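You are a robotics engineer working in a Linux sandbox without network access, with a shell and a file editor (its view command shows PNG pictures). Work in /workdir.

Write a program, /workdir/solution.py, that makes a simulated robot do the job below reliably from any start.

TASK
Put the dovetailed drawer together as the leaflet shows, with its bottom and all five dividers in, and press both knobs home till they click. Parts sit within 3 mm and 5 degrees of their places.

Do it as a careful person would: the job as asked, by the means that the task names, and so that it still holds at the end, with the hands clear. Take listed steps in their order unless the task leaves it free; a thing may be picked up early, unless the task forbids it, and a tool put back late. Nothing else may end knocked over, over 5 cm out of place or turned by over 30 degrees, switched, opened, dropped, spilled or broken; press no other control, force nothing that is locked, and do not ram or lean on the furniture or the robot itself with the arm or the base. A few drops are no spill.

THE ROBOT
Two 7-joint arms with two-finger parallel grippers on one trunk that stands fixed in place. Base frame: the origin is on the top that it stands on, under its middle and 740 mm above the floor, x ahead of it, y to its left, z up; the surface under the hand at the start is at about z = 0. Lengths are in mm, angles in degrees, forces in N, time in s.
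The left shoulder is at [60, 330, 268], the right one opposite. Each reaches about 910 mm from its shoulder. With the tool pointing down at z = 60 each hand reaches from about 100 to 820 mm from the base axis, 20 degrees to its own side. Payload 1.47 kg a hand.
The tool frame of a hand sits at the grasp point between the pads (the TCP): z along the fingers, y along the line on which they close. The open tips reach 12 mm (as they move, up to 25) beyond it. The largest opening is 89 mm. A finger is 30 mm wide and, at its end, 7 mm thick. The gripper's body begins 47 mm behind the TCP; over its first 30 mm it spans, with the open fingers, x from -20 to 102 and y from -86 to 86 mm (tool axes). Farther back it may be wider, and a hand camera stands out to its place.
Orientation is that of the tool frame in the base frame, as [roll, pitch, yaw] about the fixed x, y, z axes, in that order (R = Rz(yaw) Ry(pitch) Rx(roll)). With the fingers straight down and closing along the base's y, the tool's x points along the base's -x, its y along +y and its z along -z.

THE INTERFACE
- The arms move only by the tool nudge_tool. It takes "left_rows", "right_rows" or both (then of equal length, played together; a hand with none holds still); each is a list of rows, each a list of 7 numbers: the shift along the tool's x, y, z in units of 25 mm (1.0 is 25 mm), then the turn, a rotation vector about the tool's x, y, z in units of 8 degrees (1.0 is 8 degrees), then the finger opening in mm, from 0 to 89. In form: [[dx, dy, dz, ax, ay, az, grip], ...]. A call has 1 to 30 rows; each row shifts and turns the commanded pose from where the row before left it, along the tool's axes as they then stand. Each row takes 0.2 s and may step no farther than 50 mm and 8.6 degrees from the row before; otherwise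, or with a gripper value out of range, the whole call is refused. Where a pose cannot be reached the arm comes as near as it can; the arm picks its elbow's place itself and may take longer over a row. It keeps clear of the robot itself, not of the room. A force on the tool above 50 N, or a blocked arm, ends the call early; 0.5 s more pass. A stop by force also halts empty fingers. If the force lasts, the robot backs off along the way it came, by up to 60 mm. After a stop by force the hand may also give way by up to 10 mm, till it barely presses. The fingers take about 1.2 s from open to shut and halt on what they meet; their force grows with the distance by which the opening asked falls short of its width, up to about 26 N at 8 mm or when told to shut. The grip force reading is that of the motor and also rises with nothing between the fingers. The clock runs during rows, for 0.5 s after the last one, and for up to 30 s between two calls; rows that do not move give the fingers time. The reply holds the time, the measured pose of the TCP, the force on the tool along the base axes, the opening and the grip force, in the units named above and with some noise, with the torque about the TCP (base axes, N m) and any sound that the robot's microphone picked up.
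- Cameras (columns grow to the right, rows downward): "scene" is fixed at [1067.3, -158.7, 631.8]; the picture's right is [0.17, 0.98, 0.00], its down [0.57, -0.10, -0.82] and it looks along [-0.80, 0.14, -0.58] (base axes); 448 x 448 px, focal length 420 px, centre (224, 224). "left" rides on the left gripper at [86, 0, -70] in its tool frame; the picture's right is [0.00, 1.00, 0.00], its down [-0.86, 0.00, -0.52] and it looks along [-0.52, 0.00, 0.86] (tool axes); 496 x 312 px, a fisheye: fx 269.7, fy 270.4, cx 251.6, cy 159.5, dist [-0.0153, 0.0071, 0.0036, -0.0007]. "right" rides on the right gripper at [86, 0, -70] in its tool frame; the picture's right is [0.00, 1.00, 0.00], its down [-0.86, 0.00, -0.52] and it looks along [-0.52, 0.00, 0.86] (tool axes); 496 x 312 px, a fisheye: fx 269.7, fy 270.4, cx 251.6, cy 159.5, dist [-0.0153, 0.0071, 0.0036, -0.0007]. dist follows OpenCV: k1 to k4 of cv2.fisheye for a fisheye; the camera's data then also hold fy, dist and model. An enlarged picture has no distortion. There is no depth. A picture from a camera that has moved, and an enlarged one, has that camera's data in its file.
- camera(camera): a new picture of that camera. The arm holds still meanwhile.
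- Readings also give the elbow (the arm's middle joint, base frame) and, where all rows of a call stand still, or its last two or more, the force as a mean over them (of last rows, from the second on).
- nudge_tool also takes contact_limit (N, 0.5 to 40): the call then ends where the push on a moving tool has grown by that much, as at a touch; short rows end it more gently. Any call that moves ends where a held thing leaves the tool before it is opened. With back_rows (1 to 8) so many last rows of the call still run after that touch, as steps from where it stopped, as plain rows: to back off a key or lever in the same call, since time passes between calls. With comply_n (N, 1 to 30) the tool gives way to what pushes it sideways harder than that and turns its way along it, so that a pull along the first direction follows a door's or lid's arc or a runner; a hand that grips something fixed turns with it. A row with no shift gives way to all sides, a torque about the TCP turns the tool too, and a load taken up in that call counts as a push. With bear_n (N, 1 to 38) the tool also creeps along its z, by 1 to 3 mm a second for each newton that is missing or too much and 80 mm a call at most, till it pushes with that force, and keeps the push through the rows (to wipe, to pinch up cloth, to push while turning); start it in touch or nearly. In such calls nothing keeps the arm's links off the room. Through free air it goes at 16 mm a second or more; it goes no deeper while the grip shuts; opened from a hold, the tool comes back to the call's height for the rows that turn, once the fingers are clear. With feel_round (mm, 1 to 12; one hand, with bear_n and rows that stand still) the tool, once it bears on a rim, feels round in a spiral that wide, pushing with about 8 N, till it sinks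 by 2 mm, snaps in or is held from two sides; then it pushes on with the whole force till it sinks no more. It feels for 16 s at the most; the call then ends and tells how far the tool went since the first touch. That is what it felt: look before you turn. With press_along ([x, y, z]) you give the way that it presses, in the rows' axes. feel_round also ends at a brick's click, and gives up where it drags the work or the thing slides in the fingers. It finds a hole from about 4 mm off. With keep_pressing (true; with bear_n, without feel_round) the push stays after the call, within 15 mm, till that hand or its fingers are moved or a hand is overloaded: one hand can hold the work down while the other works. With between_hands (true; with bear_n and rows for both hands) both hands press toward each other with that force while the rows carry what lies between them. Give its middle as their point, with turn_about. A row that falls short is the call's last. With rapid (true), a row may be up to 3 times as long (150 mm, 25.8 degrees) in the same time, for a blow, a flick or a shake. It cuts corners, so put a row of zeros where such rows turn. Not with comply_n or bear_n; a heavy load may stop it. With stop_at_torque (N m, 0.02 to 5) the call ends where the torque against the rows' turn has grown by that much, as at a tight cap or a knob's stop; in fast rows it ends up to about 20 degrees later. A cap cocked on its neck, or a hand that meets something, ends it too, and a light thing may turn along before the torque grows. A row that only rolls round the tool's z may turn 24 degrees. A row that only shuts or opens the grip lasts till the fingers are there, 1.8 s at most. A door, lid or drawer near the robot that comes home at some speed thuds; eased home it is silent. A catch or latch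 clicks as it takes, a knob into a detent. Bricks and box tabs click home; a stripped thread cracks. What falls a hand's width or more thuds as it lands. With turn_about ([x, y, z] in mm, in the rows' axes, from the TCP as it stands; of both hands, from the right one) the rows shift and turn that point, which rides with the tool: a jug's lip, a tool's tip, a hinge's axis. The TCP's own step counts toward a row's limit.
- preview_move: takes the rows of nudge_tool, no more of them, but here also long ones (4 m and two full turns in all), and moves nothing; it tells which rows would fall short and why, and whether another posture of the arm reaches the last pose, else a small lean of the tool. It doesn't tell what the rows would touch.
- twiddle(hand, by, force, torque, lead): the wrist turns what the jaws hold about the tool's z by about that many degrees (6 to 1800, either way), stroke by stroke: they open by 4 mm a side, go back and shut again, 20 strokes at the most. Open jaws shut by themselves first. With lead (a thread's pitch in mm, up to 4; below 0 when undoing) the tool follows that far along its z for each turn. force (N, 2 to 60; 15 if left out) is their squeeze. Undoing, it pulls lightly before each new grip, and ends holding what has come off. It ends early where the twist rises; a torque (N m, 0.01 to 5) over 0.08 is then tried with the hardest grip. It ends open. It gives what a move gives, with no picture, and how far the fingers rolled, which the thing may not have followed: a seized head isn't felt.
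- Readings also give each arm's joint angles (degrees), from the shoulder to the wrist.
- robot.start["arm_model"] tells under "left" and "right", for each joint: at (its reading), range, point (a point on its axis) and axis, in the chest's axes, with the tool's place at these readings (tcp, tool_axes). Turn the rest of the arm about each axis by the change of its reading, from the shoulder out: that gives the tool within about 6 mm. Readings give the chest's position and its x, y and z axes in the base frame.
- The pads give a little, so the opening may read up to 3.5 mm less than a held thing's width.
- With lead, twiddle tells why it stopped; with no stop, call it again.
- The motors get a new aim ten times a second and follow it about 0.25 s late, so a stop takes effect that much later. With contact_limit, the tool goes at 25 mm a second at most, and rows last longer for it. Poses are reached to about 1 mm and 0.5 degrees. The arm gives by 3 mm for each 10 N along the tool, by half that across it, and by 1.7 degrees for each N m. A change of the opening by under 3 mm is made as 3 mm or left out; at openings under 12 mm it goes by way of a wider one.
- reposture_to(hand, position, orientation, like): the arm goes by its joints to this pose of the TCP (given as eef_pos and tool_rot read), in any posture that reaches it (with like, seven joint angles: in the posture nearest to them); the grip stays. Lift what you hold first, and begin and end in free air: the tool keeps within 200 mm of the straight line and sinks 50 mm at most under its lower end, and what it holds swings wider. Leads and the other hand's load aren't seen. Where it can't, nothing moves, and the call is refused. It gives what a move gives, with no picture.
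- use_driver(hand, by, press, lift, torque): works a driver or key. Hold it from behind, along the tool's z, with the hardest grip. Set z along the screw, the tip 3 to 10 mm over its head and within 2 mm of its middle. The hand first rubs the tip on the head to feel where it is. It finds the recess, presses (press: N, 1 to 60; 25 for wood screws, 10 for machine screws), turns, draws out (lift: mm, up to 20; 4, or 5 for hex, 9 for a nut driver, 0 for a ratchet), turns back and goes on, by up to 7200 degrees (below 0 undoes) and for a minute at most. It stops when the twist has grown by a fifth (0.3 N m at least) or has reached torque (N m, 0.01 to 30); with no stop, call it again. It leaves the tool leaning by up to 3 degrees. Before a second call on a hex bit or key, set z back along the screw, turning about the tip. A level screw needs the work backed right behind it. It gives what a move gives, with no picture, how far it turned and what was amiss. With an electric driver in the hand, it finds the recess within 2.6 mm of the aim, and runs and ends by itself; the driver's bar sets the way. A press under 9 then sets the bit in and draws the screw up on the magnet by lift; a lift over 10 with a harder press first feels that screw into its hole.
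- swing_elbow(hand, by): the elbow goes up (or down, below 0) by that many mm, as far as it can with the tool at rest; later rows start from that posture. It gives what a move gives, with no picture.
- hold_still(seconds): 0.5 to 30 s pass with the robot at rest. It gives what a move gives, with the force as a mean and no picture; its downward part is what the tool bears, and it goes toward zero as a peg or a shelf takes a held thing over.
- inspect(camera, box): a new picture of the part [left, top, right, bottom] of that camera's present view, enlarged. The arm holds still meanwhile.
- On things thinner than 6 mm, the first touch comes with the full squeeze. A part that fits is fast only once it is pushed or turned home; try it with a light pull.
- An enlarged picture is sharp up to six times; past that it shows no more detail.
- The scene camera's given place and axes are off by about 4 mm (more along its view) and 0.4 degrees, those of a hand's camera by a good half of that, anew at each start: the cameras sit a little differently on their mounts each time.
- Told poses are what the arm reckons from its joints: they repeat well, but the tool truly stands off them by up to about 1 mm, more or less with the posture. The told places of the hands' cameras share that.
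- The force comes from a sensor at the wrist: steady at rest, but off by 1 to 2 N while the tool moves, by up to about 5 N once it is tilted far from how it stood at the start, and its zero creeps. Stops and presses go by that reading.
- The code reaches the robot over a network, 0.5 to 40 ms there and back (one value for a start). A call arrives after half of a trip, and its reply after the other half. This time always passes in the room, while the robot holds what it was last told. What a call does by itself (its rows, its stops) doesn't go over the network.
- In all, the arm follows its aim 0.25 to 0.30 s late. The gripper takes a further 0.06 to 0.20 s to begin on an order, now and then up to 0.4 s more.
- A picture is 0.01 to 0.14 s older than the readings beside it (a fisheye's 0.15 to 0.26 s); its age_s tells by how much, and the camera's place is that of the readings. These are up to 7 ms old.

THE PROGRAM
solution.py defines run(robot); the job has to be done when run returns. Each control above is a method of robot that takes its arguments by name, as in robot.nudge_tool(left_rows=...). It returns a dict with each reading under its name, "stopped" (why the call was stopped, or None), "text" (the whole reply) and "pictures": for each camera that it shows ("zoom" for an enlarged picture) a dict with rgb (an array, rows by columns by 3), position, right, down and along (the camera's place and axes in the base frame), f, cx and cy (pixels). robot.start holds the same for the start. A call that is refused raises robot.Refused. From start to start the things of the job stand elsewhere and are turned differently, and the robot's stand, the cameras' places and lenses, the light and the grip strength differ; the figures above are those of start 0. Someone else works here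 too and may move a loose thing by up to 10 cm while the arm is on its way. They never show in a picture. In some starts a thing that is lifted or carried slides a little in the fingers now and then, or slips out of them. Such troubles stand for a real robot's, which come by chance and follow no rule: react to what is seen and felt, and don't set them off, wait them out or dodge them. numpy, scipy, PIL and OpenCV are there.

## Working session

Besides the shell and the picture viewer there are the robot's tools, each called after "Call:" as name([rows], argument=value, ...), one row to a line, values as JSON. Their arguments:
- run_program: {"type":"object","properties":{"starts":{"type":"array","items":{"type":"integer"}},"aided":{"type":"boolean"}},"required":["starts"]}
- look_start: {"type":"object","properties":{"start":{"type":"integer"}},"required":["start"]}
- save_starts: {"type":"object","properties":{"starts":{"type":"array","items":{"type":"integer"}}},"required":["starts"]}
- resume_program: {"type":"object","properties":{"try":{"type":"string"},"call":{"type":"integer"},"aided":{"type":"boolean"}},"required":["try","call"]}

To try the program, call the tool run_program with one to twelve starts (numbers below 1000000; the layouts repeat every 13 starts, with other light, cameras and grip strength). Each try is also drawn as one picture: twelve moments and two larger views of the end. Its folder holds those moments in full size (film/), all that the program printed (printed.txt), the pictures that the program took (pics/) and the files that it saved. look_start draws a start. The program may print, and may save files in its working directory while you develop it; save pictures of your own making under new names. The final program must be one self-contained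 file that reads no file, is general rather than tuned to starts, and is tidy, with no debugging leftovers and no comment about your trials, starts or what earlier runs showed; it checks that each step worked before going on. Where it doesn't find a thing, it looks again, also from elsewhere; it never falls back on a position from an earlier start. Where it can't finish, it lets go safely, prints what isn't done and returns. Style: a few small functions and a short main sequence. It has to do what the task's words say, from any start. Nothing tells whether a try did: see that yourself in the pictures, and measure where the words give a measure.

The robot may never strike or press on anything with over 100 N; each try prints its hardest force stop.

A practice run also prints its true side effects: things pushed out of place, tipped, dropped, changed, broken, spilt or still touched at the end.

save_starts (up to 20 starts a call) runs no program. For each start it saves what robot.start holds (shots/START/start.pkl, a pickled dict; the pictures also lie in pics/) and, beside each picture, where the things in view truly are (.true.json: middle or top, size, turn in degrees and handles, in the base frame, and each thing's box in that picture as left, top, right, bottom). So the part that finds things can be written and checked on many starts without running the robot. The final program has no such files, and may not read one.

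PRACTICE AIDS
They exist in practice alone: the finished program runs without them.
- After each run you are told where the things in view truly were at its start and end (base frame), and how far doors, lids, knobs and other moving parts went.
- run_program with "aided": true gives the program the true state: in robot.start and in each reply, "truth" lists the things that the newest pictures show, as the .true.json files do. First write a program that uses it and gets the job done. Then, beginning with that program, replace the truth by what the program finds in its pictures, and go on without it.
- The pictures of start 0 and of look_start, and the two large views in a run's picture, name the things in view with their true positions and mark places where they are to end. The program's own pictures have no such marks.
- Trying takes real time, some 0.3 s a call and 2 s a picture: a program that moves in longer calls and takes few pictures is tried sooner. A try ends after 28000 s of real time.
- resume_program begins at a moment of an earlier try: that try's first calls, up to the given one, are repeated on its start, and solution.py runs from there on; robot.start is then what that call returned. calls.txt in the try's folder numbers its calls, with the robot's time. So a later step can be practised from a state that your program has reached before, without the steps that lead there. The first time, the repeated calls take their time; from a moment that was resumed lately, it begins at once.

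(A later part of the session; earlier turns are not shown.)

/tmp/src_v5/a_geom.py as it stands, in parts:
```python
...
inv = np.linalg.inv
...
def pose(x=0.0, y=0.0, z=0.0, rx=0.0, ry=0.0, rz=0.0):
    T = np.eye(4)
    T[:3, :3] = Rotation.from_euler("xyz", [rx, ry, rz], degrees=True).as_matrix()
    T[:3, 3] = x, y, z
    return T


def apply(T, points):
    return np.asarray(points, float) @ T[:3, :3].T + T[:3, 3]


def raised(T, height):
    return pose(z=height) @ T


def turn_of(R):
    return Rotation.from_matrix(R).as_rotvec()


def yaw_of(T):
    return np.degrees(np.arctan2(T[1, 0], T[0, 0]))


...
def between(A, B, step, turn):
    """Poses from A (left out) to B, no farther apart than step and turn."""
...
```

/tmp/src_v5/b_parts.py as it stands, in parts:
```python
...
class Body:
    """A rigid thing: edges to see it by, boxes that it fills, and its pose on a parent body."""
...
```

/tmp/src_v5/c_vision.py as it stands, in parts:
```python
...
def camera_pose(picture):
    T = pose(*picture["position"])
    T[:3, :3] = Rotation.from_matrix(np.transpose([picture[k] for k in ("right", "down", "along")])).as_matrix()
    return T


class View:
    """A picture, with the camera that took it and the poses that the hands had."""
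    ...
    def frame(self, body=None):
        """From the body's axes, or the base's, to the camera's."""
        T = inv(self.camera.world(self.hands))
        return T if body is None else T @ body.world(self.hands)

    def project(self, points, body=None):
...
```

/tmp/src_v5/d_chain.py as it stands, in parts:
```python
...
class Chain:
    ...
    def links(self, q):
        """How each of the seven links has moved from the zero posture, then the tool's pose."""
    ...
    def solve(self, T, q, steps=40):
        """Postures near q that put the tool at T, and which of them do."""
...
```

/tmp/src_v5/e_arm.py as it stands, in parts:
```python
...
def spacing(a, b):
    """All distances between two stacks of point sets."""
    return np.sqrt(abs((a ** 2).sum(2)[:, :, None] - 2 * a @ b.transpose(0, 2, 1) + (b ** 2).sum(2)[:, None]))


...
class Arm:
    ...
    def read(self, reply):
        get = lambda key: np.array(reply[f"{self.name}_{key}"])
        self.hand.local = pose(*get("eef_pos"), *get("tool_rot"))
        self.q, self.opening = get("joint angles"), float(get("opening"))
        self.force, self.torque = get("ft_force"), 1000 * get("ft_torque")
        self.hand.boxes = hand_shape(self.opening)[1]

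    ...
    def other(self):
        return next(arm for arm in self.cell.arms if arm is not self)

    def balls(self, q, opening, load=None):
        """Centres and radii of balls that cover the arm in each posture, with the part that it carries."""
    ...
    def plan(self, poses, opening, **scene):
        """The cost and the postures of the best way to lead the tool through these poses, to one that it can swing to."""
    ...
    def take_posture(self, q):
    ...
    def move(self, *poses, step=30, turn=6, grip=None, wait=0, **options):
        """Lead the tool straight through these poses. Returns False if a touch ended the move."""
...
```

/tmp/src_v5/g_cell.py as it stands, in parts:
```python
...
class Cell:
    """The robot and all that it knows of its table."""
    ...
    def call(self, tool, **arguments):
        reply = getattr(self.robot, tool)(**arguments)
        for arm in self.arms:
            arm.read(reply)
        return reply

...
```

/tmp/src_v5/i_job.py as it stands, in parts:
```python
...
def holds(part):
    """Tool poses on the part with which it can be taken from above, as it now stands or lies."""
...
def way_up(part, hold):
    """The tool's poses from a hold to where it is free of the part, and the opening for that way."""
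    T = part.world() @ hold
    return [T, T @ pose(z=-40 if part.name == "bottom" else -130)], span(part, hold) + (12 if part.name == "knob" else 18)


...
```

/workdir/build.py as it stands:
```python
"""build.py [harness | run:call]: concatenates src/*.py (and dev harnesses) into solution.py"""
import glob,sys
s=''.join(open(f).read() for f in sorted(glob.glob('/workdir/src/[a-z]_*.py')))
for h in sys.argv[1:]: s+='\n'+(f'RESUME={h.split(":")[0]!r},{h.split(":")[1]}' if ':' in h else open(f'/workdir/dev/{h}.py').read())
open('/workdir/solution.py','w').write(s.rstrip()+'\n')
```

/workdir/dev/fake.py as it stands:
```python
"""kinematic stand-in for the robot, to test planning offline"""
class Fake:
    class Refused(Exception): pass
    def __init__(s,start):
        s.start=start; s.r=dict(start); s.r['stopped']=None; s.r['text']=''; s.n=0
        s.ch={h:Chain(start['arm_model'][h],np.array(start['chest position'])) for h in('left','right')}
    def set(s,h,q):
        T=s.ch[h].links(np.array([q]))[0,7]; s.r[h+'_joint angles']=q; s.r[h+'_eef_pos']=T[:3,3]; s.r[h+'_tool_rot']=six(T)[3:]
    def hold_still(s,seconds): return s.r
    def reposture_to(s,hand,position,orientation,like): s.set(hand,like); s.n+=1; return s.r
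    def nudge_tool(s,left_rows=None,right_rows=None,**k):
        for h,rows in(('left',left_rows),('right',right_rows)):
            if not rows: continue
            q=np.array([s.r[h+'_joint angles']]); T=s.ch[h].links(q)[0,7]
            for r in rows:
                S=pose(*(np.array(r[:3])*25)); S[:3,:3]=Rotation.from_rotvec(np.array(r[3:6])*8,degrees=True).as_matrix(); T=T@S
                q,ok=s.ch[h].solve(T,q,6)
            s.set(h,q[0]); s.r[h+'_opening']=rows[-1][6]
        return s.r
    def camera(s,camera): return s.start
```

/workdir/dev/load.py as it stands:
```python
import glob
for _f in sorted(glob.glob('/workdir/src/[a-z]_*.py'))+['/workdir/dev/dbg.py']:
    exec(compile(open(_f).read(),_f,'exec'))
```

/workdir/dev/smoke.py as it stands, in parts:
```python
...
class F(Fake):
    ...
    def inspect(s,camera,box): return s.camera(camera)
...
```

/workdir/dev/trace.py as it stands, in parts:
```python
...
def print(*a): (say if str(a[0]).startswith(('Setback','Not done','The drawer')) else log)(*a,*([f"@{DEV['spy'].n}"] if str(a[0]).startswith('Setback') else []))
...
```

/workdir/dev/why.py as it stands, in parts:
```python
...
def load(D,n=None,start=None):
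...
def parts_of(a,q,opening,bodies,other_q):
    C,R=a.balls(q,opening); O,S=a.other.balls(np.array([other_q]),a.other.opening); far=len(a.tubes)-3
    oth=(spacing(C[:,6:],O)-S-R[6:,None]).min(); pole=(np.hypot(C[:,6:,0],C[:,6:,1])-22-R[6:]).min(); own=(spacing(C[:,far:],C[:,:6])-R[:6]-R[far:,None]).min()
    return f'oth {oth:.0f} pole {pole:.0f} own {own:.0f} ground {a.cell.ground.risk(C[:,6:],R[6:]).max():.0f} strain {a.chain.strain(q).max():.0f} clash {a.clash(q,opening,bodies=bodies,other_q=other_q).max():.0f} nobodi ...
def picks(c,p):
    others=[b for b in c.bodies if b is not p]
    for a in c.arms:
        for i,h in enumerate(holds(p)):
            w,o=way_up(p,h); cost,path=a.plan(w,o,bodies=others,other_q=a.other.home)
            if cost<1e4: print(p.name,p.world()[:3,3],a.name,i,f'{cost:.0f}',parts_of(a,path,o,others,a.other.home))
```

```bash
cd /workdir; grep -n "LOCATE knob" runs/029_start47/log.txt | cut -c1-150; grep -n "Setback\|knob" runs/029_start47/printed.txt | head; python3 dev/fl.py 029_start47 140 215 | cut -c1-120 | head -30; ls runs/029_start47/pics | grep png | tr '\n' ' ' | cut -c1-1500
```

```text
68:108 224s LOCATE knob [115.5 424.1] 0.97 ['k 0.97 112', 'k 0.97 112', 'k 0.97 111', 'k 0.96 110', 'k 0.96 110']
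70:109 229s LOCATE knob [-146.7    8. ] 0.79 ['k 0.79 82', 'k 0.85 79', 'k 0.81 78', 'k 0.78 79']
1:Setback: the knob is not where it was. @1207
2:Setback: the left arm finds no way back. @1208
3:Setback: the left arm finds no way back. @1208
4:Setback: the left arm finds no way back. @1208
147 F4/3v ls .91[0.2 1 0.1]0.2
152 F5/3v ls .92[0.1 1.1 0.3]0.2
164 REFUSED reposture_to it found no way there; nothing moved [33.7 -1.9 -16.3 121.7 58.5 16.9 121.8] [38.5 -3.3 -29.9 1
164 REFUSED reposture_to it found no way there; nothing moved [11.6 -8.4 -17.7 117.7 97.5 2.3 140.1] [38.5 -3.3 -29.9 12
178 F6/1v fro .99[-0.3 1 0.2]0.0 ls .83[-0.4 -0.3 0.1]0.0
192 F7/6v fro .94[-0.2 1 -0.2]-0.0 ls .76[0.4 -0.3 -0]0.1
202 F8/6v fro .93[-0.2 1 -0.1]-0.1 ls .79[0.7 -0.4 0.5]0.0
213 F9/6v fro .87[-0.3 1.3 0.1]0.0 ls .84[0.5 -0.5 0.3]-0.1
213 LEFT left side [0.3 0.2] 0.8
000_left.png 000_right.png 000_scene.png 003_right.png 007_left.png 022_left.png 027_left.png 031_left.png 034_left.png 039_left.png 045_left.png 051_left.png 056_left.png 061_right.png 067_right.png 080_right.png 081_zoom.png 082_zoom.png 093_left.png 094_zoom.png 095_zoom.png 1019_left.png 101_left.png 1020_zoom.png 1021_zoom.png 1023_right.png 1024_zoom.png 1025_zoom.png 102_zoom.png 1033_left.png 1034_zoom.png 1035_zoom.png 1037_right.png 1038_zoom.png 1039_zoom.png 103_zoom.png 1043_left.png 1044_zoom.png 1045_zoom.png 1047_right.png 1048_zoom.png 1049_zoom.png 1063_left.png 1064_zoom.png 1065_zoom.png 1068_left.png 1069_zoom.png 1070_zoom.png 1081_left.png 1087_left.png 1088_zoom.png 1089_zoom.png 1091_right.png 1092_zoom.png 1093_zoom.png 1098_left.png 1099_zoom.png 1100_zoom.png 1102_right.png 1103_zoom.png 1104_zoom.png 110_left.png 111_zoom.png 112_zoom.png 1133_left.png 1134_zoom.png 1135_zoom.png 1137_right.png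 1138_zoom.png 1139_zoom.png 1144_left.png 1145_zoom.png 1146_zoom.png 1148_right.png 1149_zoom.png 1150_zoom.png 1154_left.png 1155_zoom.png 1156_zoom.png 1158_right.png 1159_zoom.png 1160_zoom.png 1170_left.png 1171_zoom.png 1174_left.png 1175_zoom.png 1186_left.png 1187_zoom.png 1193_left.png 1194_zoom.png 1198_left.png 1199_zoom.png 119_left.png 1202_left.png 1203_zoom.png 120_zoom.png 1212_left.png 121_zoom.png 1222_left.png 1223_zoom.png 1225_right.png 1226_zoom.png 1230_left.png 1231_zoom.png 1233_right.png 1234_zoom.png 1246_right.png 1252_left.png 1
```

View /workdir/runs/029_start47/film.png

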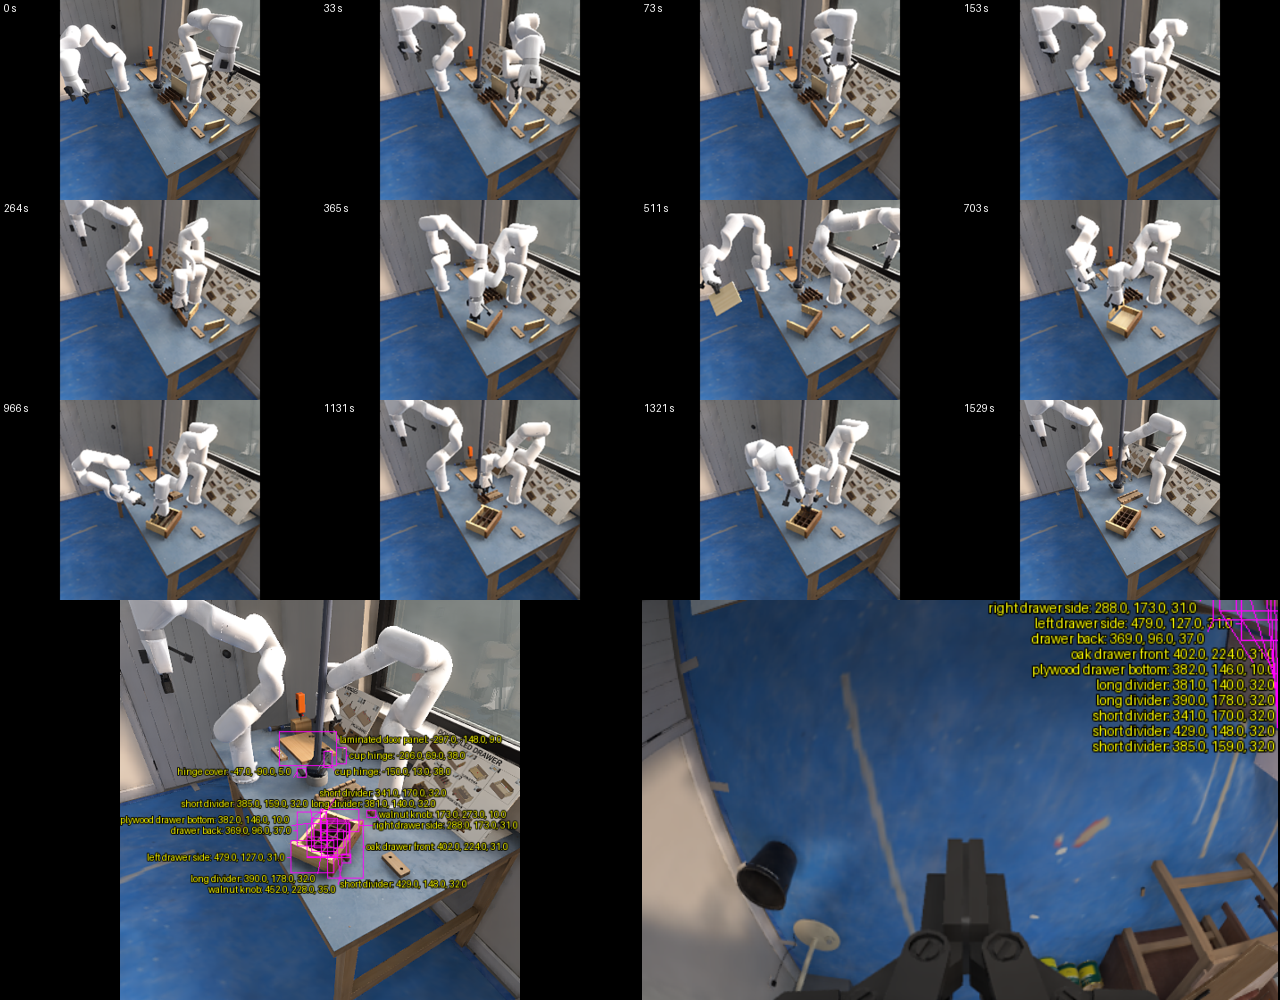

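```bash
cd /workdir; grep -E "Setback" runs/029_start52/printed.txt; n=$(grep -m1 -E ">> slide_in_bottom" runs/029_start52/log.txt | cut -d' ' -f1); python3 dev/fl.py 029_start52 $n $((n+22)) m | cut -c1-170; grep LOCATE runs/029_start52/log.txt | head -7 | cut -c1-60
```

```text
Setback: the right arm finds no clear way. @350
Setback: the right arm finds no clear way. @472
Setback: the right arm finds no clear way. @584
Setback: the right arm finds no clear way. @707
338 nudge r n3 pos [431.7 -131.5 195.1] rot [-179.9 0.1 -74.3] F [-0.4 0.5 0.2] o 26.4 
338 >> slide_in_bottom bottom
338 >> pick right bottom
339 nudge r n1 pos [432 -131.2 195] rot [180 0.1 -74.3] F [-0.1 0.1 -0.2] o 23.3 
340 repos l n0 pos [480 242.6 445.1] rot [-166.7 18.3 106.8] F [-0.4 -0.2 0.2] o 0.0 
341 repos l n0 pos [280.1 329.1 449.8] rot [-179.9 0.1 -179.8] F [-0.1 0.1 -0.5] o 0.0 
342 repos r n0 pos [407.4 -46.7 207.6] rot [180 0 -5.1] F [0 0.5 0.2] o 23.3 
343 repos r n0 pos [362.3 33.3 219.1] rot [-180 0.1 64.5] F [-0.3 0.3 0.1] o 23.3 
344 repos r n0 pos [298.9 106.5 228.5] rot [-180 0.1 133.5] F [-0.4 0.4 0.1] o 23.3 
345 repos r n0 pos [218.1 166 237.9] rot [-179.9 -0.1 -156.9] F [0 0.7 -0.2] o 23.3 
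346 nudge r n5 pos [180.6 166.2 226] rot [-179.9 0 -157.1] F [-0.5 0.5 0.2] o 23.3 ['right hand out of reach, approached as far as the arm can: row 2 (row 2: the arm woul
347 repos r n0 pos [217.8 166.2 237.6] rot [-179.9 -0.2 -157.1] F [-0.1 0.6 -0.1] o 23.3 
348 nudge r n5 pos [180.6 165.7 226.3] rot [-179.9 0 -157.1] F [-0.1 0.4 -0.2] o 23.3 ['right hand out of reach, approached as far as the arm can: row 2 (row 2: the arm w
349 repos r n0 pos [217.6 165.5 238.3] rot [-179.9 -0.2 -157] F [-0.3 0.6 -0.2] o 23.3 
350 nudge r n5 pos [180.5 166 226] rot [-179.9 0 -157.1] F [-0.7 0.7 -0.2] o 23.3 ['right hand out of reach, approached as far as the arm can: row 2 (row 2: the arm would
350 Setback: the right arm finds no clear way @350
350 >> stand_clear
351 repos r n0 pos [429.9 -57.4 302.1] rot [-179 -2.9 89] F [-0.5 0.5 -0.2] o 23.3 
352 repos r n0 pos [460 -342.7 358.7] rot [-175.8 -0.5 -24] F [-0.3 0 0.1] o 23.3 
353 repos r n0 pos [330.2 -537.1 392.4] rot [-178.5 3 -136.9] F [-0.3 0.4 -0.1] o 23.3 
354 repos r n0 pos [159.4 -603 400.2] rot [179.9 0.2 109.8] F [-0.5 0.7 0.3] o 23.3 
354 >> take_stock
355 nudge r n2 pos [159.4 -602.9 400.2] rot [179.9 0.2 109.8] F [-0.5 0.7 0.3] o 88.8 
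358 nudge l n2 pos [280.1 330.3 450.1] rot [-179.9 0 179.9] F [-0.3 0 -0.5] o 88.8 
81 133s LOCATE rack [151.1  90. ] 0.92 ['r 0.92 407', 'r 0.2
93 159s LOCATE front [ 326.6 -100.4] 0.99 ['f 0.99 173', 'f 
100 181s LOCATE back [611.6 104.5] 0.74 ['b 0.74 148', 'b 0.
106 199s LOCATE left side [406.9  84.6] 0.92 ['l 0.92 158', 
114 207s LOCATE right side [541.3  61. ] 0.91 ['r 0.91 153',
122 247s LOCATE knob [ 535.7 -162.7] 0.97 ['k 0.97 128', 'k 
128 255s LOCATE knob [ 253.5 -181.6] 0.97 ['k 0.97 129', 'k 
```

View /workdir/runs/029_start52/film.png

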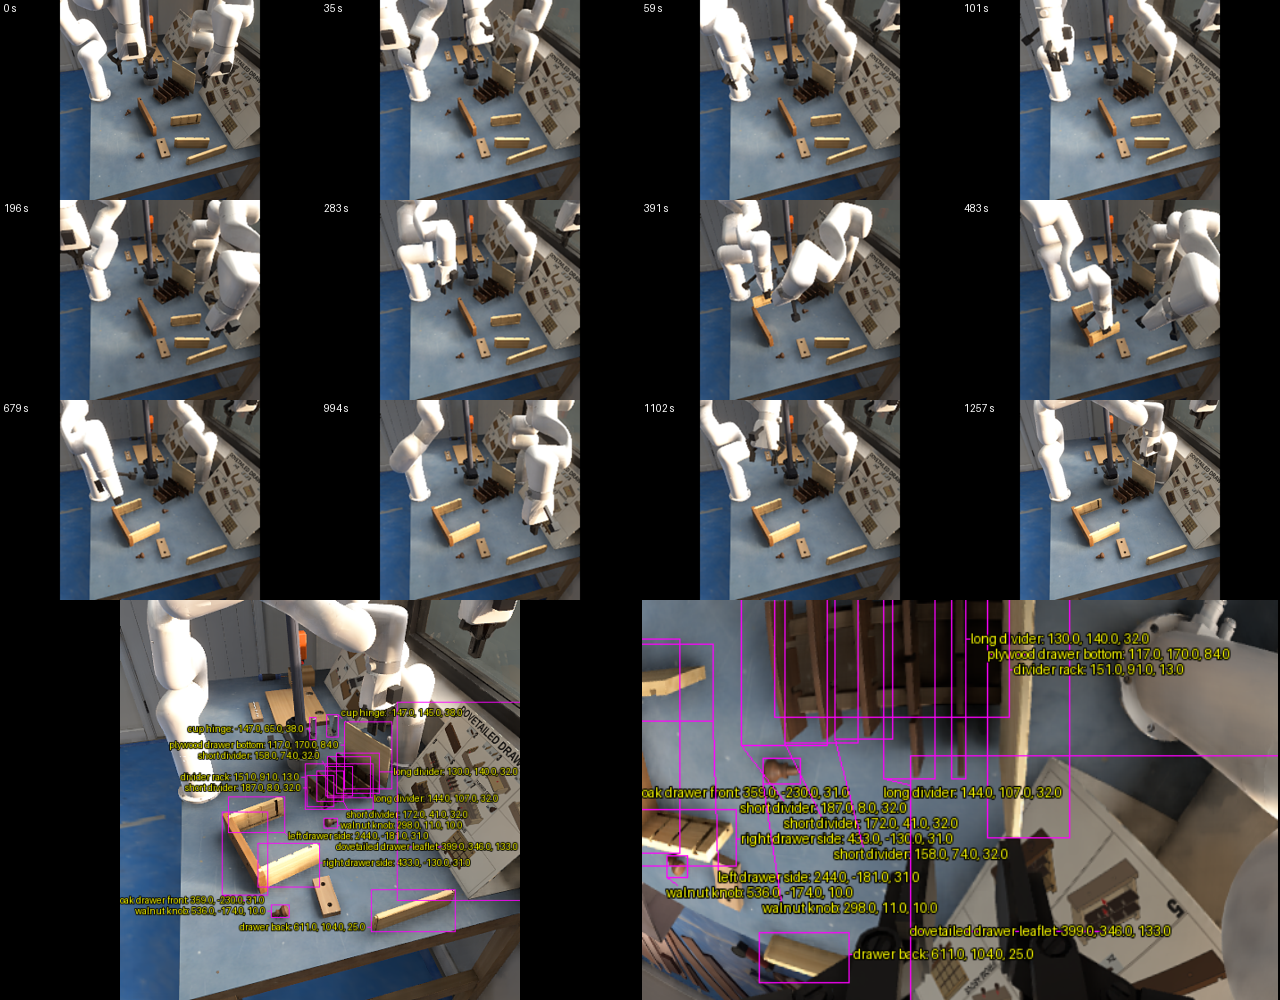

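```bash
cd /workdir; grep -E "^346 " runs/029_start52/log.txt | cut -c100-700; cat > /tmp/a.py <<'E'
exec(open('/workdir/dev/why.py').read())
c,k=load('/workdir/runs/029_start52',338)
print([a.q for a in c.arms])
picks(c,k.bottom)
a=c.arms[1]
for h in holds(k.bottom):
    w,o=way_up(k.bottom,h); cost,path=a.plan(w,o)
    print(cost)
    if path is not None:
        for q in path: print(a.chain.links(q[None])[0,7][:3,3], parts_of(a,q[None],o,[],c.arms[0].home))
E
python3 /tmp/a.py
```

```text
] M [-0.09, -0.06, 0.0] o 23.3   ['right hand out of reach, approached as far as the arm can: row 2 (row 2: the arm would meet the other arm; short by 12.0 mm and 0.0 degrees)']
[array([-1., 53., 46., 55.,  0., 93., 75.]), array([-65., -56.,  74., 126.,  54.,  82.,  61.])]
bottom [116. 174. 155.] left 0 372 oth 224 pole 88 own 41 ground 370 strain 2 clash 370 nobodies 370 q [  40.  -81.   34.  173.   33.   87. -113.]
bottom [116. 174. 155.] left 1 194 oth 234 pole 135 own 38 ground 192 strain 2 clash 199 nobodies 199 q [ 14. -90.  41. 171.  41.  97.  43.]
bottom [116. 174. 155.] right 0 2 oth 30 pole 26 own 334 ground 0 strain 0 clash 123 nobodies 123 q [  41.   14.   47.  117.  -12.   54. -108.]
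bottom [116. 174. 155.] right 1 33 oth 38 pole 79 own 353 ground 0 strain 1 clash 50 nobodies 50 q [ 22.  30.  68. 111. -31.  61.  81.]
0.7058705559992782
[ 97. 166. 158.] oth 30 pole 32 own 337 ground 0 strain 0 clash 123 nobodies 123 q [  41.   14.   47.  117.  -12.   54. -108.]
[ 97. 166. 198.] oth 30 pole 26 own 334 ground 0 strain 0 clash 118 nobodies 118 q [  40.   10.   48.  114.   -9.   60. -111.]
[137. 166. 211.] oth 52 pole 53 own 334 ground 0 strain 0 clash 0 nobodies 0 q [  37.   10.   47.  111.   -8.   62. -116.]
[177. 166. 225.] oth 68 pole 76 own 338 ground 0 strain 0 clash 0 nobodies 0 q [  35.   11.   45.  108.   -8.   65. -120.]
[217. 166. 238.] oth 49 pole 100 own 346 ground 0 strain 0 clash 2 nobodies 2 q [  33.   12.   43.  104.   -9.   67. -124.]
32.77042893619232
[135. 182. 158.] oth 38 pole 81 own 355 ground 0 strain 1 clash 50 nobodies 50 q [ 22.  30.  68. 111. -31.  61.  81.]
[135. 182. 198.] oth 41 pole 79 own 353 ground 0 strain 1 clash 33 nobodies 33 q [ 20.  27.  71. 108. -28.  66.  78.]
```

```bash
cd /workdir; cat >> /tmp/a.py <<'E'
print('homes',[x.home for x in c.arms])
a=c.arms[1]; h=holds(k.bottom)[0]; w,o=way_up(k.bottom,h); cost,path=a.plan(w,o)
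C,R=a.balls(path[3:4],o); O,S=a.other.balls(np.array([a.other.home]),0)
D=(spacing(C,O)-S-R[:,None])[0]
for idx in np.argsort(D.ravel())[:4]:
    i,j=np.unravel_index(idx,D.shape); print(i,C[0,i],R[i],j,O[0,j],S[j],D[i,j])
print(np.c_[O[0,:24],S[:24]])
print(np.c_[C[0,:24],R[:24]])
E
python3 /tmp/a.py | tail -54; python3 -c "
from PIL import Image
im=Image.open('/workdir/runs/029_start52/film/11_1257s.png'); im.resize((896,896),Image.LANCZOS).save('/workdir/pics/m.png')"
```

```text
[135. 182. 198.] oth 41 pole 79 own 353 ground 0 strain 1 clash 33 nobodies 33 q [ 20.  27.  71. 108. -28.  66.  78.]
homes [array([-48., -49.,  20., 114.,  16., 112., 152.]), array([-123.,  -43.,   30.,  118.,   20.,  101.,  154.])]
21 [177. 166. 471.] 50.0 13 [ 54. 225. 578.] 55.0 68.2050615934138
55 [156. 216. 269.] 12.0 3 [ 60. 330. 268.] 62.0 75.03500113821767
20 [128.  96. 471.] 48.0 12 [  1. 202. 538.] 55.0 75.6100733483855
21 [177. 166. 471.] 50.0 14 [107. 248. 617.] 55.0 76.57403199444926
[[ 60. 330.  54.  62.]
 [ 60. 330. 125.  62.]
 [ 60. 330. 197.  62.]
 [ 60. 330. 268.  62.]
 [ 16. 370. 268.  58.]
 [  3. 311. 314.  58.]
 [-10. 252. 360.  58.]
 [-49. 209. 411.  58.]
 [-88. 166. 461.  58.]
 [-88. 166. 461.  62.]
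 [-52. 178. 498.  62.]
 [-52. 178. 498.  55.]
 [  1. 202. 538.  55.]
 [ 54. 225. 578.  55.]
 [107. 248. 617.  55.]
 [160. 271. 657.  55.]
 [213. 294. 697.  55.]
 [-93. 238. 518.  52.]
 [-32. 228. 582.  52.]
 [213. 294. 697.  48.]
 [194. 330. 697.  48.]
 [280. 330. 697.  50.]
 [280. 330. 648.  50.]
 [280. 330. 600.  50.]]
[[  60. -330.   54.   62.]
 [  60. -330.  125.   62.]
 [  60. -330.  197.   62.]
 [  60. -330.  268.   62.]
 [  26. -281.  268.   58.]
 [  54. -298.  337.   58.]
 [  82. -315.  406.   58.]
 [  93. -307.  481.   58.]
 [ 105. -299.  556.   58.]
 [ 105. -299.  556.   62.]
 [ 114. -248.  549.   62.]
 [ 114. -248.  549.   55.]
 [ 125. -180.  533.   55.]
 [ 136. -112.  518.   55.]
 [ 146.  -45.  502.   55.]
 [ 157.   23.  487.   55.]
 [ 168.   91.  471.   55.]
 [  41. -234.  559.   52.]
 [  83. -155.  570.   52.]
 [ 168.   91.  471.   48.]
 [ 128.   96.  471.   48.]
 [ 177.  166.  471.   50.]
 [ 177.  166.  423.   50.]
 [ 177.  166.  374.   50.]]
```

View /workdir/pics/m.png

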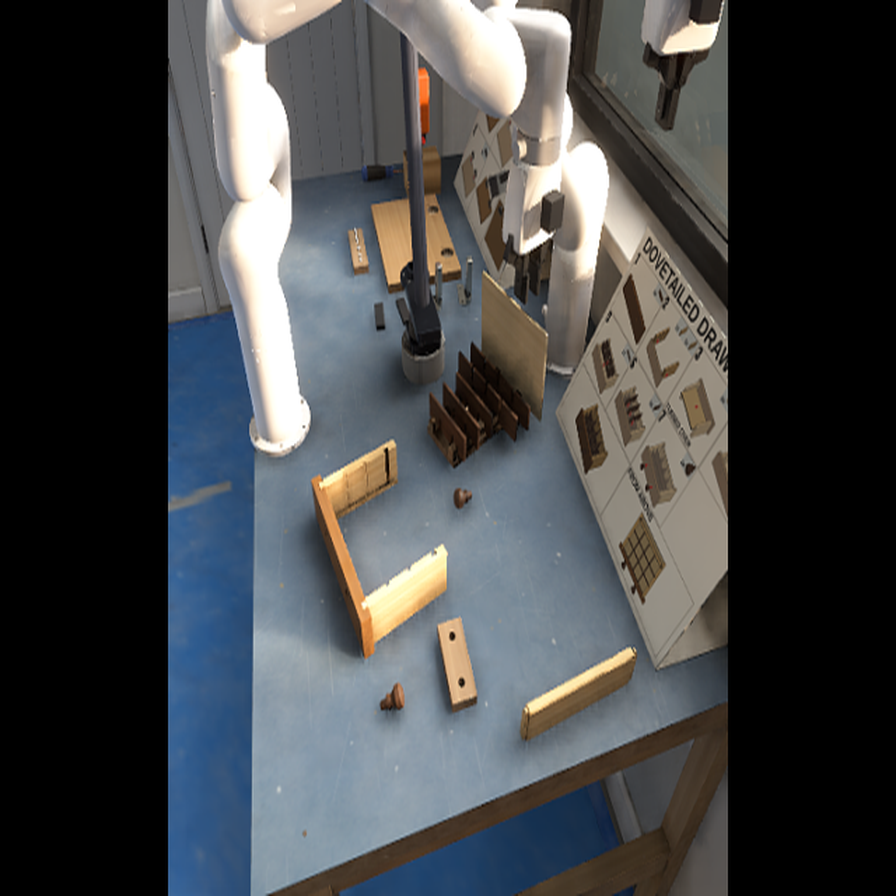

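```bash
cd /workdir; cat > dev/x5.py <<'E'
import pickle
np.set_printoptions(precision=0,suppress=True,linewidth=200)
def run(robot):
    class R:
        start=pickle.load(open('/workdir/runs/029_start52/start.pkl','rb')); Refused=robot.Refused
        def __getattr__(s,k): return getattr(robot,k)
    c=Cell(R()); c.call('hold_still',seconds=0.5); L,A=c.arms
    for a in c.arms: a.aim=a.hand.local; a.grip=a.opening
    print('L',L.q,'R',A.q)
    def clear(a,q):
        C,Rr=a.balls(q[None],a.opening); O,S=a.other.balls(a.other.q[None],a.other.opening); D=(spacing(C,O)-S-Rr[:,None])[0]
        i,j=np.unravel_index(np.argmin(D),D.shape); return f'{D[i,j]:.0f} ball {i} vs {j}'
    def probe():
        T0=A.hand.local; goal=pose(97,166,198)@pose(rz=yaw_of(T0))@pose(rx=180); 
        path=[T0]+between(T0,goal,6,5)+between(goal,raised(goal,-40),8,5)
        rows=[[*((inv(a)@b)[:3,3]/25).tolist(),*(np.degrees(turn_of((inv(a)@b)[:3,:3]))/8).tolist(),23] for a,b in zip(path,path[1:])]
        r=robot.preview_move(right_rows=rows); t=r['text']
        import re; m=re.search(r'row (\d+)',t); 
        if m:
            k=int(m[1]); q=A.chain.solve(path[k],A.q[None])[0][0]; print('  stops row',k,path[k][:3,3],clear(A,q),t[:200])
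        else:
            q=A.chain.solve(path[-1],A.q[None])[0][0]; print('  free',clear(A,q),t[:100])
    probe()
    T=L.hand.local
    for like in ([0,-45,0,110,0,110,152],[-48,-49,20,114,16,112,152],[-20,-20,10,120,0,100,150],[0,0,0,150,0,60,150],[60,0,0,150,0,60,150],[-60,0,0,150,0,60,150],[-60,20,0,150,0,60,150]):
        ok=L.take_posture(np.array(like,float)); print(like,ok,L.q,L.hand.local[:3,3]); probe()
E
python3 build.py x5
```

```text
(no output)
```

Call:
resume_program(try="029_start52", call=345)

```text
start 52: the program crashed; ended at 515 s after 9 calls; force stops 1, the hardest at 50 N; side effects: drawer leaflet is still touched; picture: runs/030_start52/film.png
truly, at the start (base frame, mm): oak drawer front middle [326.0, -101.0, 31.0], turned 8.0 degrees; left drawer side middle [407.0, 84.0, 31.0], turned -6.0 degrees; right drawer side middle [541.0, 60.0, 31.0], turned -15.0 degrees; drawer back middle [611.0, 104.0, 25.0], turned 95.0 degrees; plywood drawer bottom middle [117.0, 170.0, 84.0], turned 23.0 degrees; long divider middle [144.0, 107.0, 32.0], turned 23.0 degrees; long divider middle [130.0, 140.0, 32.0], turned 23.0 degrees; short divider middle [187.0, 8.0, 32.0], turned 23.0 degrees; short divider middle [172.0, 41.0, 32.0], turned 23.0 degrees; short divider middle [158.0, 74.0, 32.0], turned 23.0 degrees; walnut knob middle [536.0, -174.0, 10.0], turned -55.0 degrees; walnut knob middle [261.0, -191.0, 10.0], turned -16.0 degrees; dovetailed drawer leaflet middle [399.0, 346.0, 133.0], turned -1.0 degrees; knob block middle [520.0, -65.0, 8.0], turned 0.0 degrees; divider rack middle [151.0, 91.0, 13.0], turned 23.0 degrees
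truly, at the end (base frame, mm): oak drawer front middle [359.0, -230.0, 31.0], turned 15.0 degrees; left drawer side middle [244.0, -181.0, 31.0], turned 15.0 degrees; right drawer side middle [433.0, -130.0, 31.0], turned 16.0 degrees; drawer back middle [611.0, 104.0, 25.0], turned 95.0 degrees; plywood drawer bottom middle [117.0, 170.0, 84.0], turned 23.0 degrees; long divider middle [144.0, 107.0, 32.0], turned 23.0 degrees; long divider middle [130.0, 140.0, 32.0], turned 23.0 degrees; short divider middle [187.0, 8.0, 32.0], turned 23.0 degrees; short divider middle [172.0, 41.0, 32.0], turned 23.0 degrees; short divider middle [158.0, 74.0, 32.0], turned 23.0 degrees; walnut knob middle [536.0, -174.0, 10.0], turned -55.0 degrees; walnut knob middle [298.0, 11.0, 10.0], turned 142.0 degrees; dovetailed drawer leaflet middle [400.0, 350.0, 133.0], turned -1.0 degrees; divider rack middle [151.0, 91.0, 13.0], turned 23.0 degrees; cup hinge middle [-147.0, 145.0, 38.0], turned -9.0 degrees; cup hinge middle [-147.0, 65.0, 38.0], turned 12.0 degrees
L [-48. -49.  20. 114.  16. 112. 152.] R [  68.    9.    4.  104.   -1.   67. -130.]
  stops row 8 [174. 166. 223.] 66 ball 20 vs 12 right hand would fall short: row 8, 9, 10, 11, 12, 13, 14, 15, 16, 17, 18, 19, 20, 21, 22 (row 8: the arm would meet the other arm; short by 6.0 mm and 0.0 degrees; no clear posture reaches the last p
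[0, -45, 0, 110, 0, 110, 152] True [ -3. -45.   1. 110.   1. 110. 150.] [264. 330. 488.]
  stops row 14 [141. 166. 213.] 55 ball 55 vs 3 right hand would fall short: row 14, 15, 16, 17, 18, 19, 20, 21, 22 (row 14: the arm would meet the other arm; short by 4.0 mm and 0.0 degrees; no clear posture reaches the last pose from here; it doe
[-48, -49, 20, 114, 16, 112, 152] True [-48. -49.  20. 114.  16. 112. 152.] [279. 333. 450.]
  stops row 8 [174. 166. 223.] 65 ball 20 vs 12 right hand would fall short: row 8, 9, 10, 11, 12, 13, 14, 15, 16, 17, 18, 19, 20, 21, 22 (row 8: the arm would meet the other arm; short by 6.0 mm and 0.0 degrees; no clear posture reaches the last p
[-20, -20, 10, 120, 0, 100, 150] True [-20. -20.  10. 120.   0. 100. 150.] [343. 380. 318.]
  stops row 11 [158. 166. 218.] 63 ball 55 vs 3 right hand would fall short: row 11, 12, 13, 14, 15, 16, 17, 18, 19, 20, 21, 22 (row 11: the arm would meet the other arm; short by 6.0 mm and 0.0 degrees; no clear posture reaches the last pose from 
Traceback (most recent call last):
  File "solution.py", line 1794, in run
    ok=L.take_posture(np.array(like,float)); print(like,ok,L.q,L.hand.local[:3,3]); probe()
  File "solution.py", line 637, in take_posture
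    raise Trouble(f"the {self.name} arm was stopped: {reply['stopped']}")
<run_path>.Trouble: the left arm was stopped: stopped (left hand): the force on the tool passed its limit at 50 N (the readings are from after the stop); the commanded pose is now the measured one
```

```bash
cd /workdir; cat > /tmp/b.py <<'E'
exec(open('/workdir/dev/why.py').read())
from PIL import Image
ims=[]
for s in (47,52):
    st=pickle.load(open(f'/workdir/runs/029_start{s}/start.pkl','rb')); c=Cell(Fake(st)); p=st['pictures']['scene']
    v=View(p,Body('c',local=camera_pose(p)),{}); im=cv2.resize(p['rgb'],None,fx=2.5,fy=2.5,interpolation=cv2.INTER_CUBIC)
    for a in c.arms:
        print(a.name,a.q)
        C,R=a.balls(a.q[None],a.opening)
        for i,(x,r) in enumerate(zip(C[0,:24],R)):
            d=apply(v.frame(),x)[2]
            cv2.circle(im,((v.project([x])[0]+0.5)*2.5).astype(int).tolist(),int(2.5*p['f']*r/d),(255,0,0) if i in(4,17,20) else (0,200,0),1)
    ims.append(im[:760])
Image.fromarray(np.hstack(ims)).save('/workdir/pics/m.png')
E
python3 /tmp/b.py
```

```text
left [-50. -37.  17. 124.  10.  92. 145.]
right [ 105.  -40.  -88.  111.  -42.   75. -150.]
left [  38.  -17.  -15.  128.   -5.   68. -154.]
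right [  59.  -26.  -22.  120.   -9.   84. -139.]
```

View /workdir/pics/m.png

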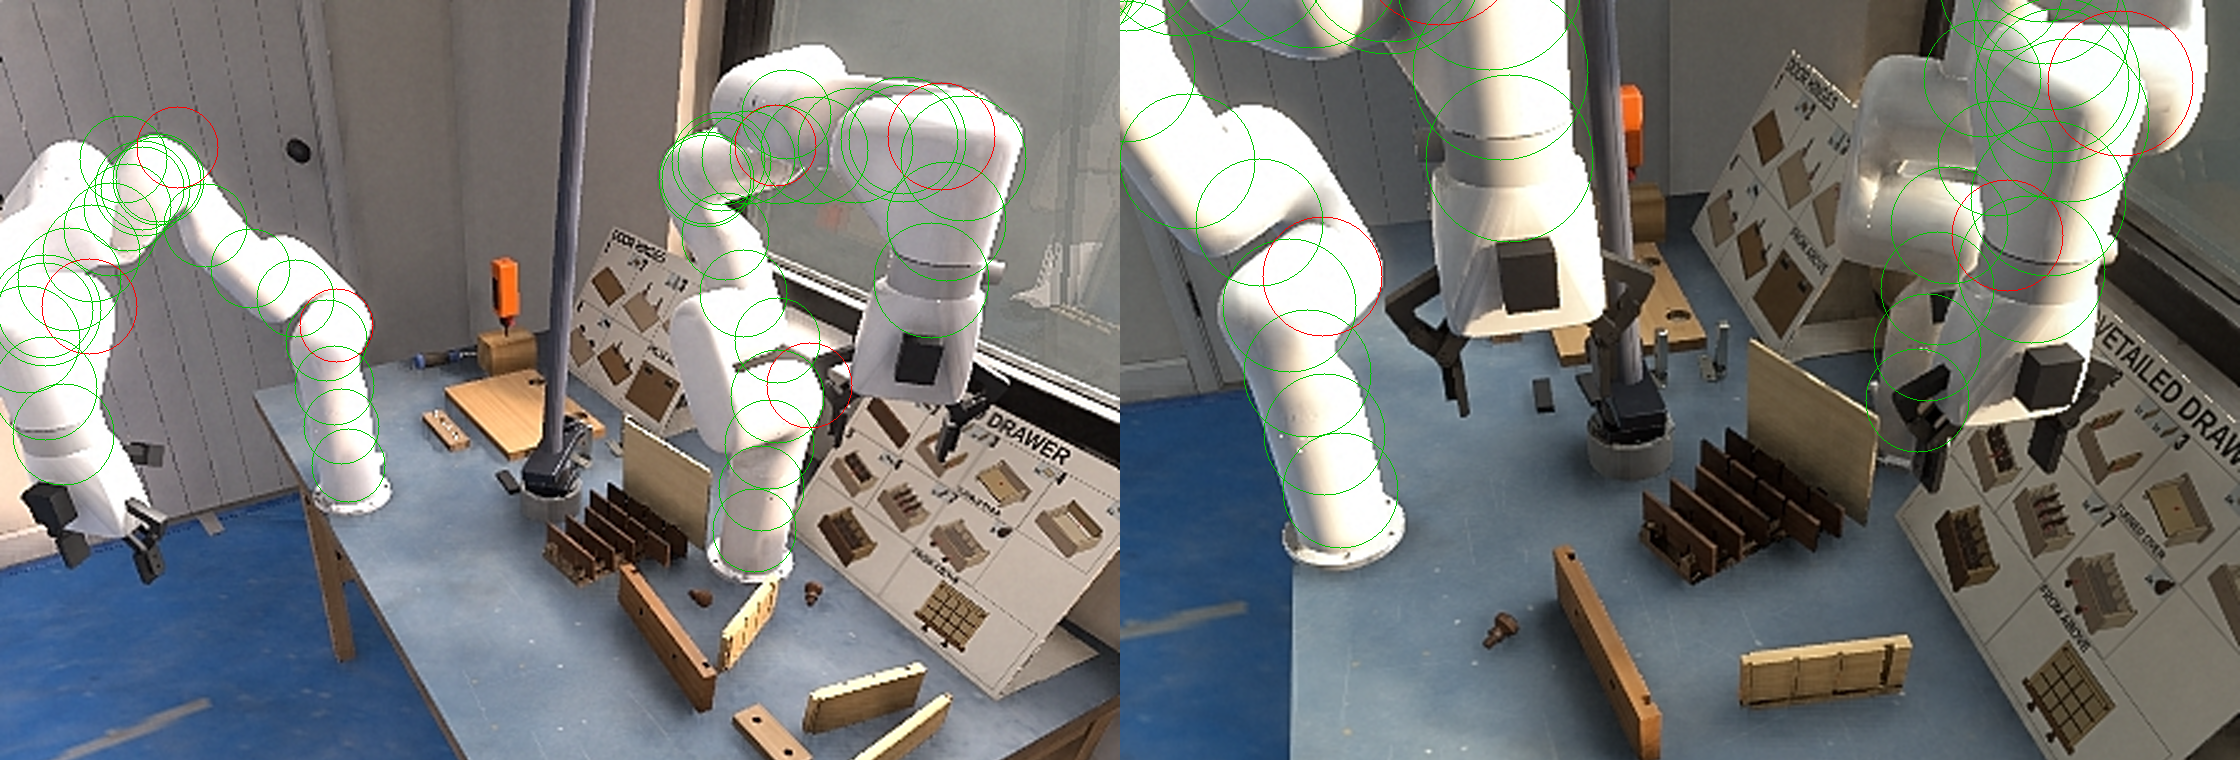

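```bash
cd /workdir; cat > /tmp/b.py <<'E'
exec(open('/workdir/dev/why.py').read())
st=pickle.load(open(f'/workdir/runs/029_start47/start.pkl','rb')); c=Cell(Fake(st))
np.set_printoptions(precision=1)
for a in c.arms: print(np.c_[a.chain.point,a.chain.axis,a.chain.range]); print(a.chain.tool)
E
python3 /tmp/b.py; ls shots | tr '\n' ' '; ls runs/*/start.pkl | wc -l
```

```text
[[  60.   330.1  268.     0.     0.    -1.  -175.   175. ]
 [  60.   330.1  268.     0.     1.     0.  -116.   118. ]
 [  60.1  330.1  561.    -0.    -0.    -1.  -175.   175. ]
 [ 112.6  330.1  561.1    0.     1.    -0.    -3.   181. ]
 [  35.2  330.1  903.6   -0.    -0.    -1.  -175.   175. ]
 [  35.2  330.1  903.6   -0.     1.    -0.   -95.   178. ]
 [ -40.8  330.1 1000.6   -0.     0.    -1.  -175.   175. ]]
[[  -1.    -0.     0.   -40.8]
 [   0.    -1.    -0.   330.2]
 [   0.    -0.     1.  1150.4]
 [   0.     0.     0.     1. ]]
[[  60.  -329.9  268.     0.     0.     1.  -175.   175. ]
 [  60.  -329.9  268.     0.     1.     0.  -116.   118. ]
 [  60.  -329.9  561.1    0.    -0.     1.  -175.   175. ]
 [ 112.5 -330.   561.     0.     1.    -0.    -3.   181. ]
 [  35.  -330.   903.6    0.     0.     1.  -175.   175. ]
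 [  35.  -330.   903.6   -0.     1.     0.   -95.   178. ]
 [ -41.  -330.  1000.6    0.    -0.     1.  -175.   175. ]]
[[  -1.     0.     0.   -41. ]
 [  -0.    -1.    -0.  -330.1]
 [   0.    -0.     1.  1150.4]
 [   0.     0.     0.     1. ]]
0 1 10 11 12 2 3 4 5 6 7 8 9 46
```

```bash
cd /workdir; cat > dev/x6.py <<'E'
import pickle
def run(robot):
    c=Cell(robot); L,A=c.arms; rng=np.random.default_rng(1); out=[]
    A.move(grip=20,wait=1)
    def safe(qs):
        C,R=A.balls(qs,20); far=C[:,9:]
        return far[...,2].min()>400 and C[...,0].min()>-260 and C[...,0].max()<600 and C[...,1].min()>-760 and C[...,1].max()<-110
    n=0
    for _ in range(20000):
        q=np.clip(A.q+rng.normal(size=7)*(45,20,50,25,50,35,50),(-170,-45,-170,30,-170,-70,-170),(170,45,170,150,170,130,170))
        way=np.linspace(A.q,q,12)
        if not safe(way[-1:]) or n and not safe(way) or abs(q[5])<15: continue
        if not n and A.balls(way,20)[0][:,9:,2].min()<280: continue
        if not A.take_posture(q): continue
        c.call('hold_still',seconds=0.5)
        p=robot.inspect(camera='scene',box=[0,0,270,270])['pictures']['zoom']; out.append((A.q,p)); n+=1
        if n==60: break
    pickle.dump((robot.start,out),open('sil.pkl','wb')); print(n)
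E
python3 build.py x6
```

```text
(no output)
```

Call:
run_program(starts=[47], aided=true)

```text
start 47: the program ran to its end; ended at 2 s after 1 calls; force stops 0; side effects: none; picture: runs/031_start47/film.png
truly, at the start (base frame, mm): oak drawer front middle [292.0, 240.0, 31.0], turned 38.0 degrees; left drawer side middle [239.0, 344.0, 31.0], turned 71.0 degrees; right drawer side middle [340.0, 490.0, 31.0], turned 35.0 degrees; drawer back middle [399.0, 526.0, 25.0], turned 143.0 degrees; plywood drawer bottom middle [12.0, 185.0, 84.0], turned 52.0 degrees; long divider middle [66.0, 142.0, 32.0], turned 52.0 degrees; long divider middle [38.0, 164.0, 32.0], turned 52.0 degrees; short divider middle [151.0, 75.0, 32.0], turned 52.0 degrees; short divider middle [123.0, 97.0, 32.0], turned 52.0 degrees; short divider middle [94.0, 120.0, 32.0], turned 52.0 degrees; walnut knob middle [175.0, 271.0, 10.0], turned -129.0 degrees; walnut knob middle [127.0, 424.0, 10.0], turned 33.0 degrees; knob block middle [414.0, 392.0, 8.0], turned 45.0 degrees; dovetailed drawer leaflet middle [46.0, 582.0, 133.0], turned 42.0 degrees
truly, at the end (base frame, mm): oak drawer front middle [292.0, 240.0, 31.0], turned 38.0 degrees; left drawer side middle [239.0, 344.0, 31.0], turned 71.0 degrees; right drawer side middle [340.0, 490.0, 31.0], turned 35.0 degrees; drawer back middle [399.0, 526.0, 25.0], turned 143.0 degrees; plywood drawer bottom middle [12.0, 185.0, 84.0], turned 52.0 degrees; long divider middle [66.0, 142.0, 32.0], turned 52.0 degrees; long divider middle [38.0, 164.0, 32.0], turned 52.0 degrees; short divider middle [151.0, 75.0, 32.0], turned 52.0 degrees; short divider middle [123.0, 97.0, 32.0], turned 52.0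 degrees; short divider middle [94.0, 120.0, 32.0], turned 52.0 degrees; walnut knob middle [175.0, 271.0, 10.0], turned -129.0 degrees; walnut knob middle [127.0, 424.0, 10.0], turned 33.0 degrees; knob block middle [414.0, 392.0, 8.0], turned 45.0 degrees; dovetailed drawer leaflet middle [46.0, 582.0, 133.0], turned 42.0 degrees
0
```

```bash
cd /workdir; cat > dev/x6.py <<'E'
import pickle
def postures(c):
    L,A=c.arms; rng=np.random.default_rng(1); cur=np.array([60,-30,-40,90,-20,60,-100.]); out=[cur]
    def safe(qs):
        C,R=A.balls(qs,20); far=C[:,9:]
        return far[...,2].min()>380 and C[...,0].min()>-280 and C[...,0].max()<600 and C[...,1].min()>-760 and C[...,1].max()<-110
    for _ in range(20000):
        q=np.clip(cur+rng.normal(size=7)*(45,20,50,25,50,35,50),(-170,-45,-170,30,-170,15,-170),(170,45,170,150,170,130,170))
        if safe(q[None]) and (len(out)==1 or safe(np.linspace(cur,q,12))): out.append(q); cur=q
        if len(out)==64: break
    return out
def run(robot):
    c=Cell(robot); A=c.arms[1]; out=[]
    A.move(grip=20,wait=1)
    for q in postures(c):
        if not A.take_posture(q): continue
        c.call('hold_still',seconds=0.5)
        p=robot.inspect(camera='scene',box=[0,0,270,270])['pictures']['zoom']; out.append((A.q,p))
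    pickle.dump((robot.start,out),open('sil.pkl','wb')); print(len(out))
E
cat > /tmp/b.py <<'E'
exec(open('/workdir/dev/why.py').read()); exec(open('/workdir/dev/x6.py').read())
st=pickle.load(open(f'/workdir/runs/029_start47/start.pkl','rb')); c=Cell(Fake(st)); A=c.arms[1]
P=np.array(postures(c)); print(len(P),P.min(0),P.max(0),P[:3]); C=A.balls(np.linspace(P[0],P[1],9),20)[0]; print(C[:,9:].min((0,1)),C.max((0,1)))
E
python3 /tmp/b.py; python3 build.py x6
```

```text
64 [ -45.  -45. -170.   30. -170.   15. -170.] [161.  45.  12. 103. 170. 130. 170.] [[  60.  -30.  -40.   90.  -20.   60. -100.]
 [  38.  -18.  -38.   83.  -59.   51. -100.]
 [  26.    8.   12.   30. -154.   45. -121.]]
[ -18. -559.  522.] [ 596. -260.  813.]
```

Call:
run_program(starts=[47], aided=true)

```text
start 47: the program ran to its end; ended at 210 s after 191 calls; force stops 0; side effects: none; picture: runs/032_start47/film.png
truly, at the start (base frame, mm): oak drawer front middle [292.0, 240.0, 31.0], turned 38.0 degrees; left drawer side middle [239.0, 344.0, 31.0], turned 71.0 degrees; right drawer side middle [340.0, 490.0, 31.0], turned 35.0 degrees; drawer back middle [399.0, 526.0, 25.0], turned 143.0 degrees; plywood drawer bottom middle [12.0, 185.0, 84.0], turned 52.0 degrees; long divider middle [66.0, 142.0, 32.0], turned 52.0 degrees; long divider middle [38.0, 164.0, 32.0], turned 52.0 degrees; short divider middle [151.0, 75.0, 32.0], turned 52.0 degrees; short divider middle [123.0, 97.0, 32.0], turned 52.0 degrees; short divider middle [94.0, 120.0, 32.0], turned 52.0 degrees; walnut knob middle [175.0, 271.0, 10.0], turned -129.0 degrees; walnut knob middle [127.0, 424.0, 10.0], turned 33.0 degrees; knob block middle [414.0, 392.0, 8.0], turned 45.0 degrees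; dovetailed drawer leaflet middle [46.0, 582.0, 133.0], turned 42.0 degrees
truly, at the end (base frame, mm): oak drawer front middle [292.0, 240.0, 31.0], turned 38.0 degrees; left drawer side middle [239.0, 344.0, 31.0], turned 71.0 degrees; right drawer side middle [340.0, 490.0, 31.0], turned 35.0 degrees; drawer back middle [399.0, 526.0, 25.0], turned 143.0 degrees; plywood drawer bottom middle [12.0, 185.0, 84.0], turned 52.0 degrees; long divider middle [66.0, 142.0, 32.0], turned 52.0 degrees; long divider middle [38.0, 164.0, 32.0], turned 52.0 degrees; short divider middle [151.0, 75.0, 32.0], turned 52.0 degrees; short divider middle [123.0, 97.0, 32.0], turned 52.0 degrees; short divider middle [94.0, 120.0, 32.0], turned 52.0 degrees; walnut knob middle [175.0, 271.0, 10.0], turned -129.0 degrees; walnut knob middle [127.0, 424.0, 10.0], turned 33.0 degrees; knob block middle [414.0, 392.0, 8.0], turned 45.0 degrees; dovetailed drawer leaflet middle [46.0, 582.0, 133.0], turned 42.0 degrees
63
```

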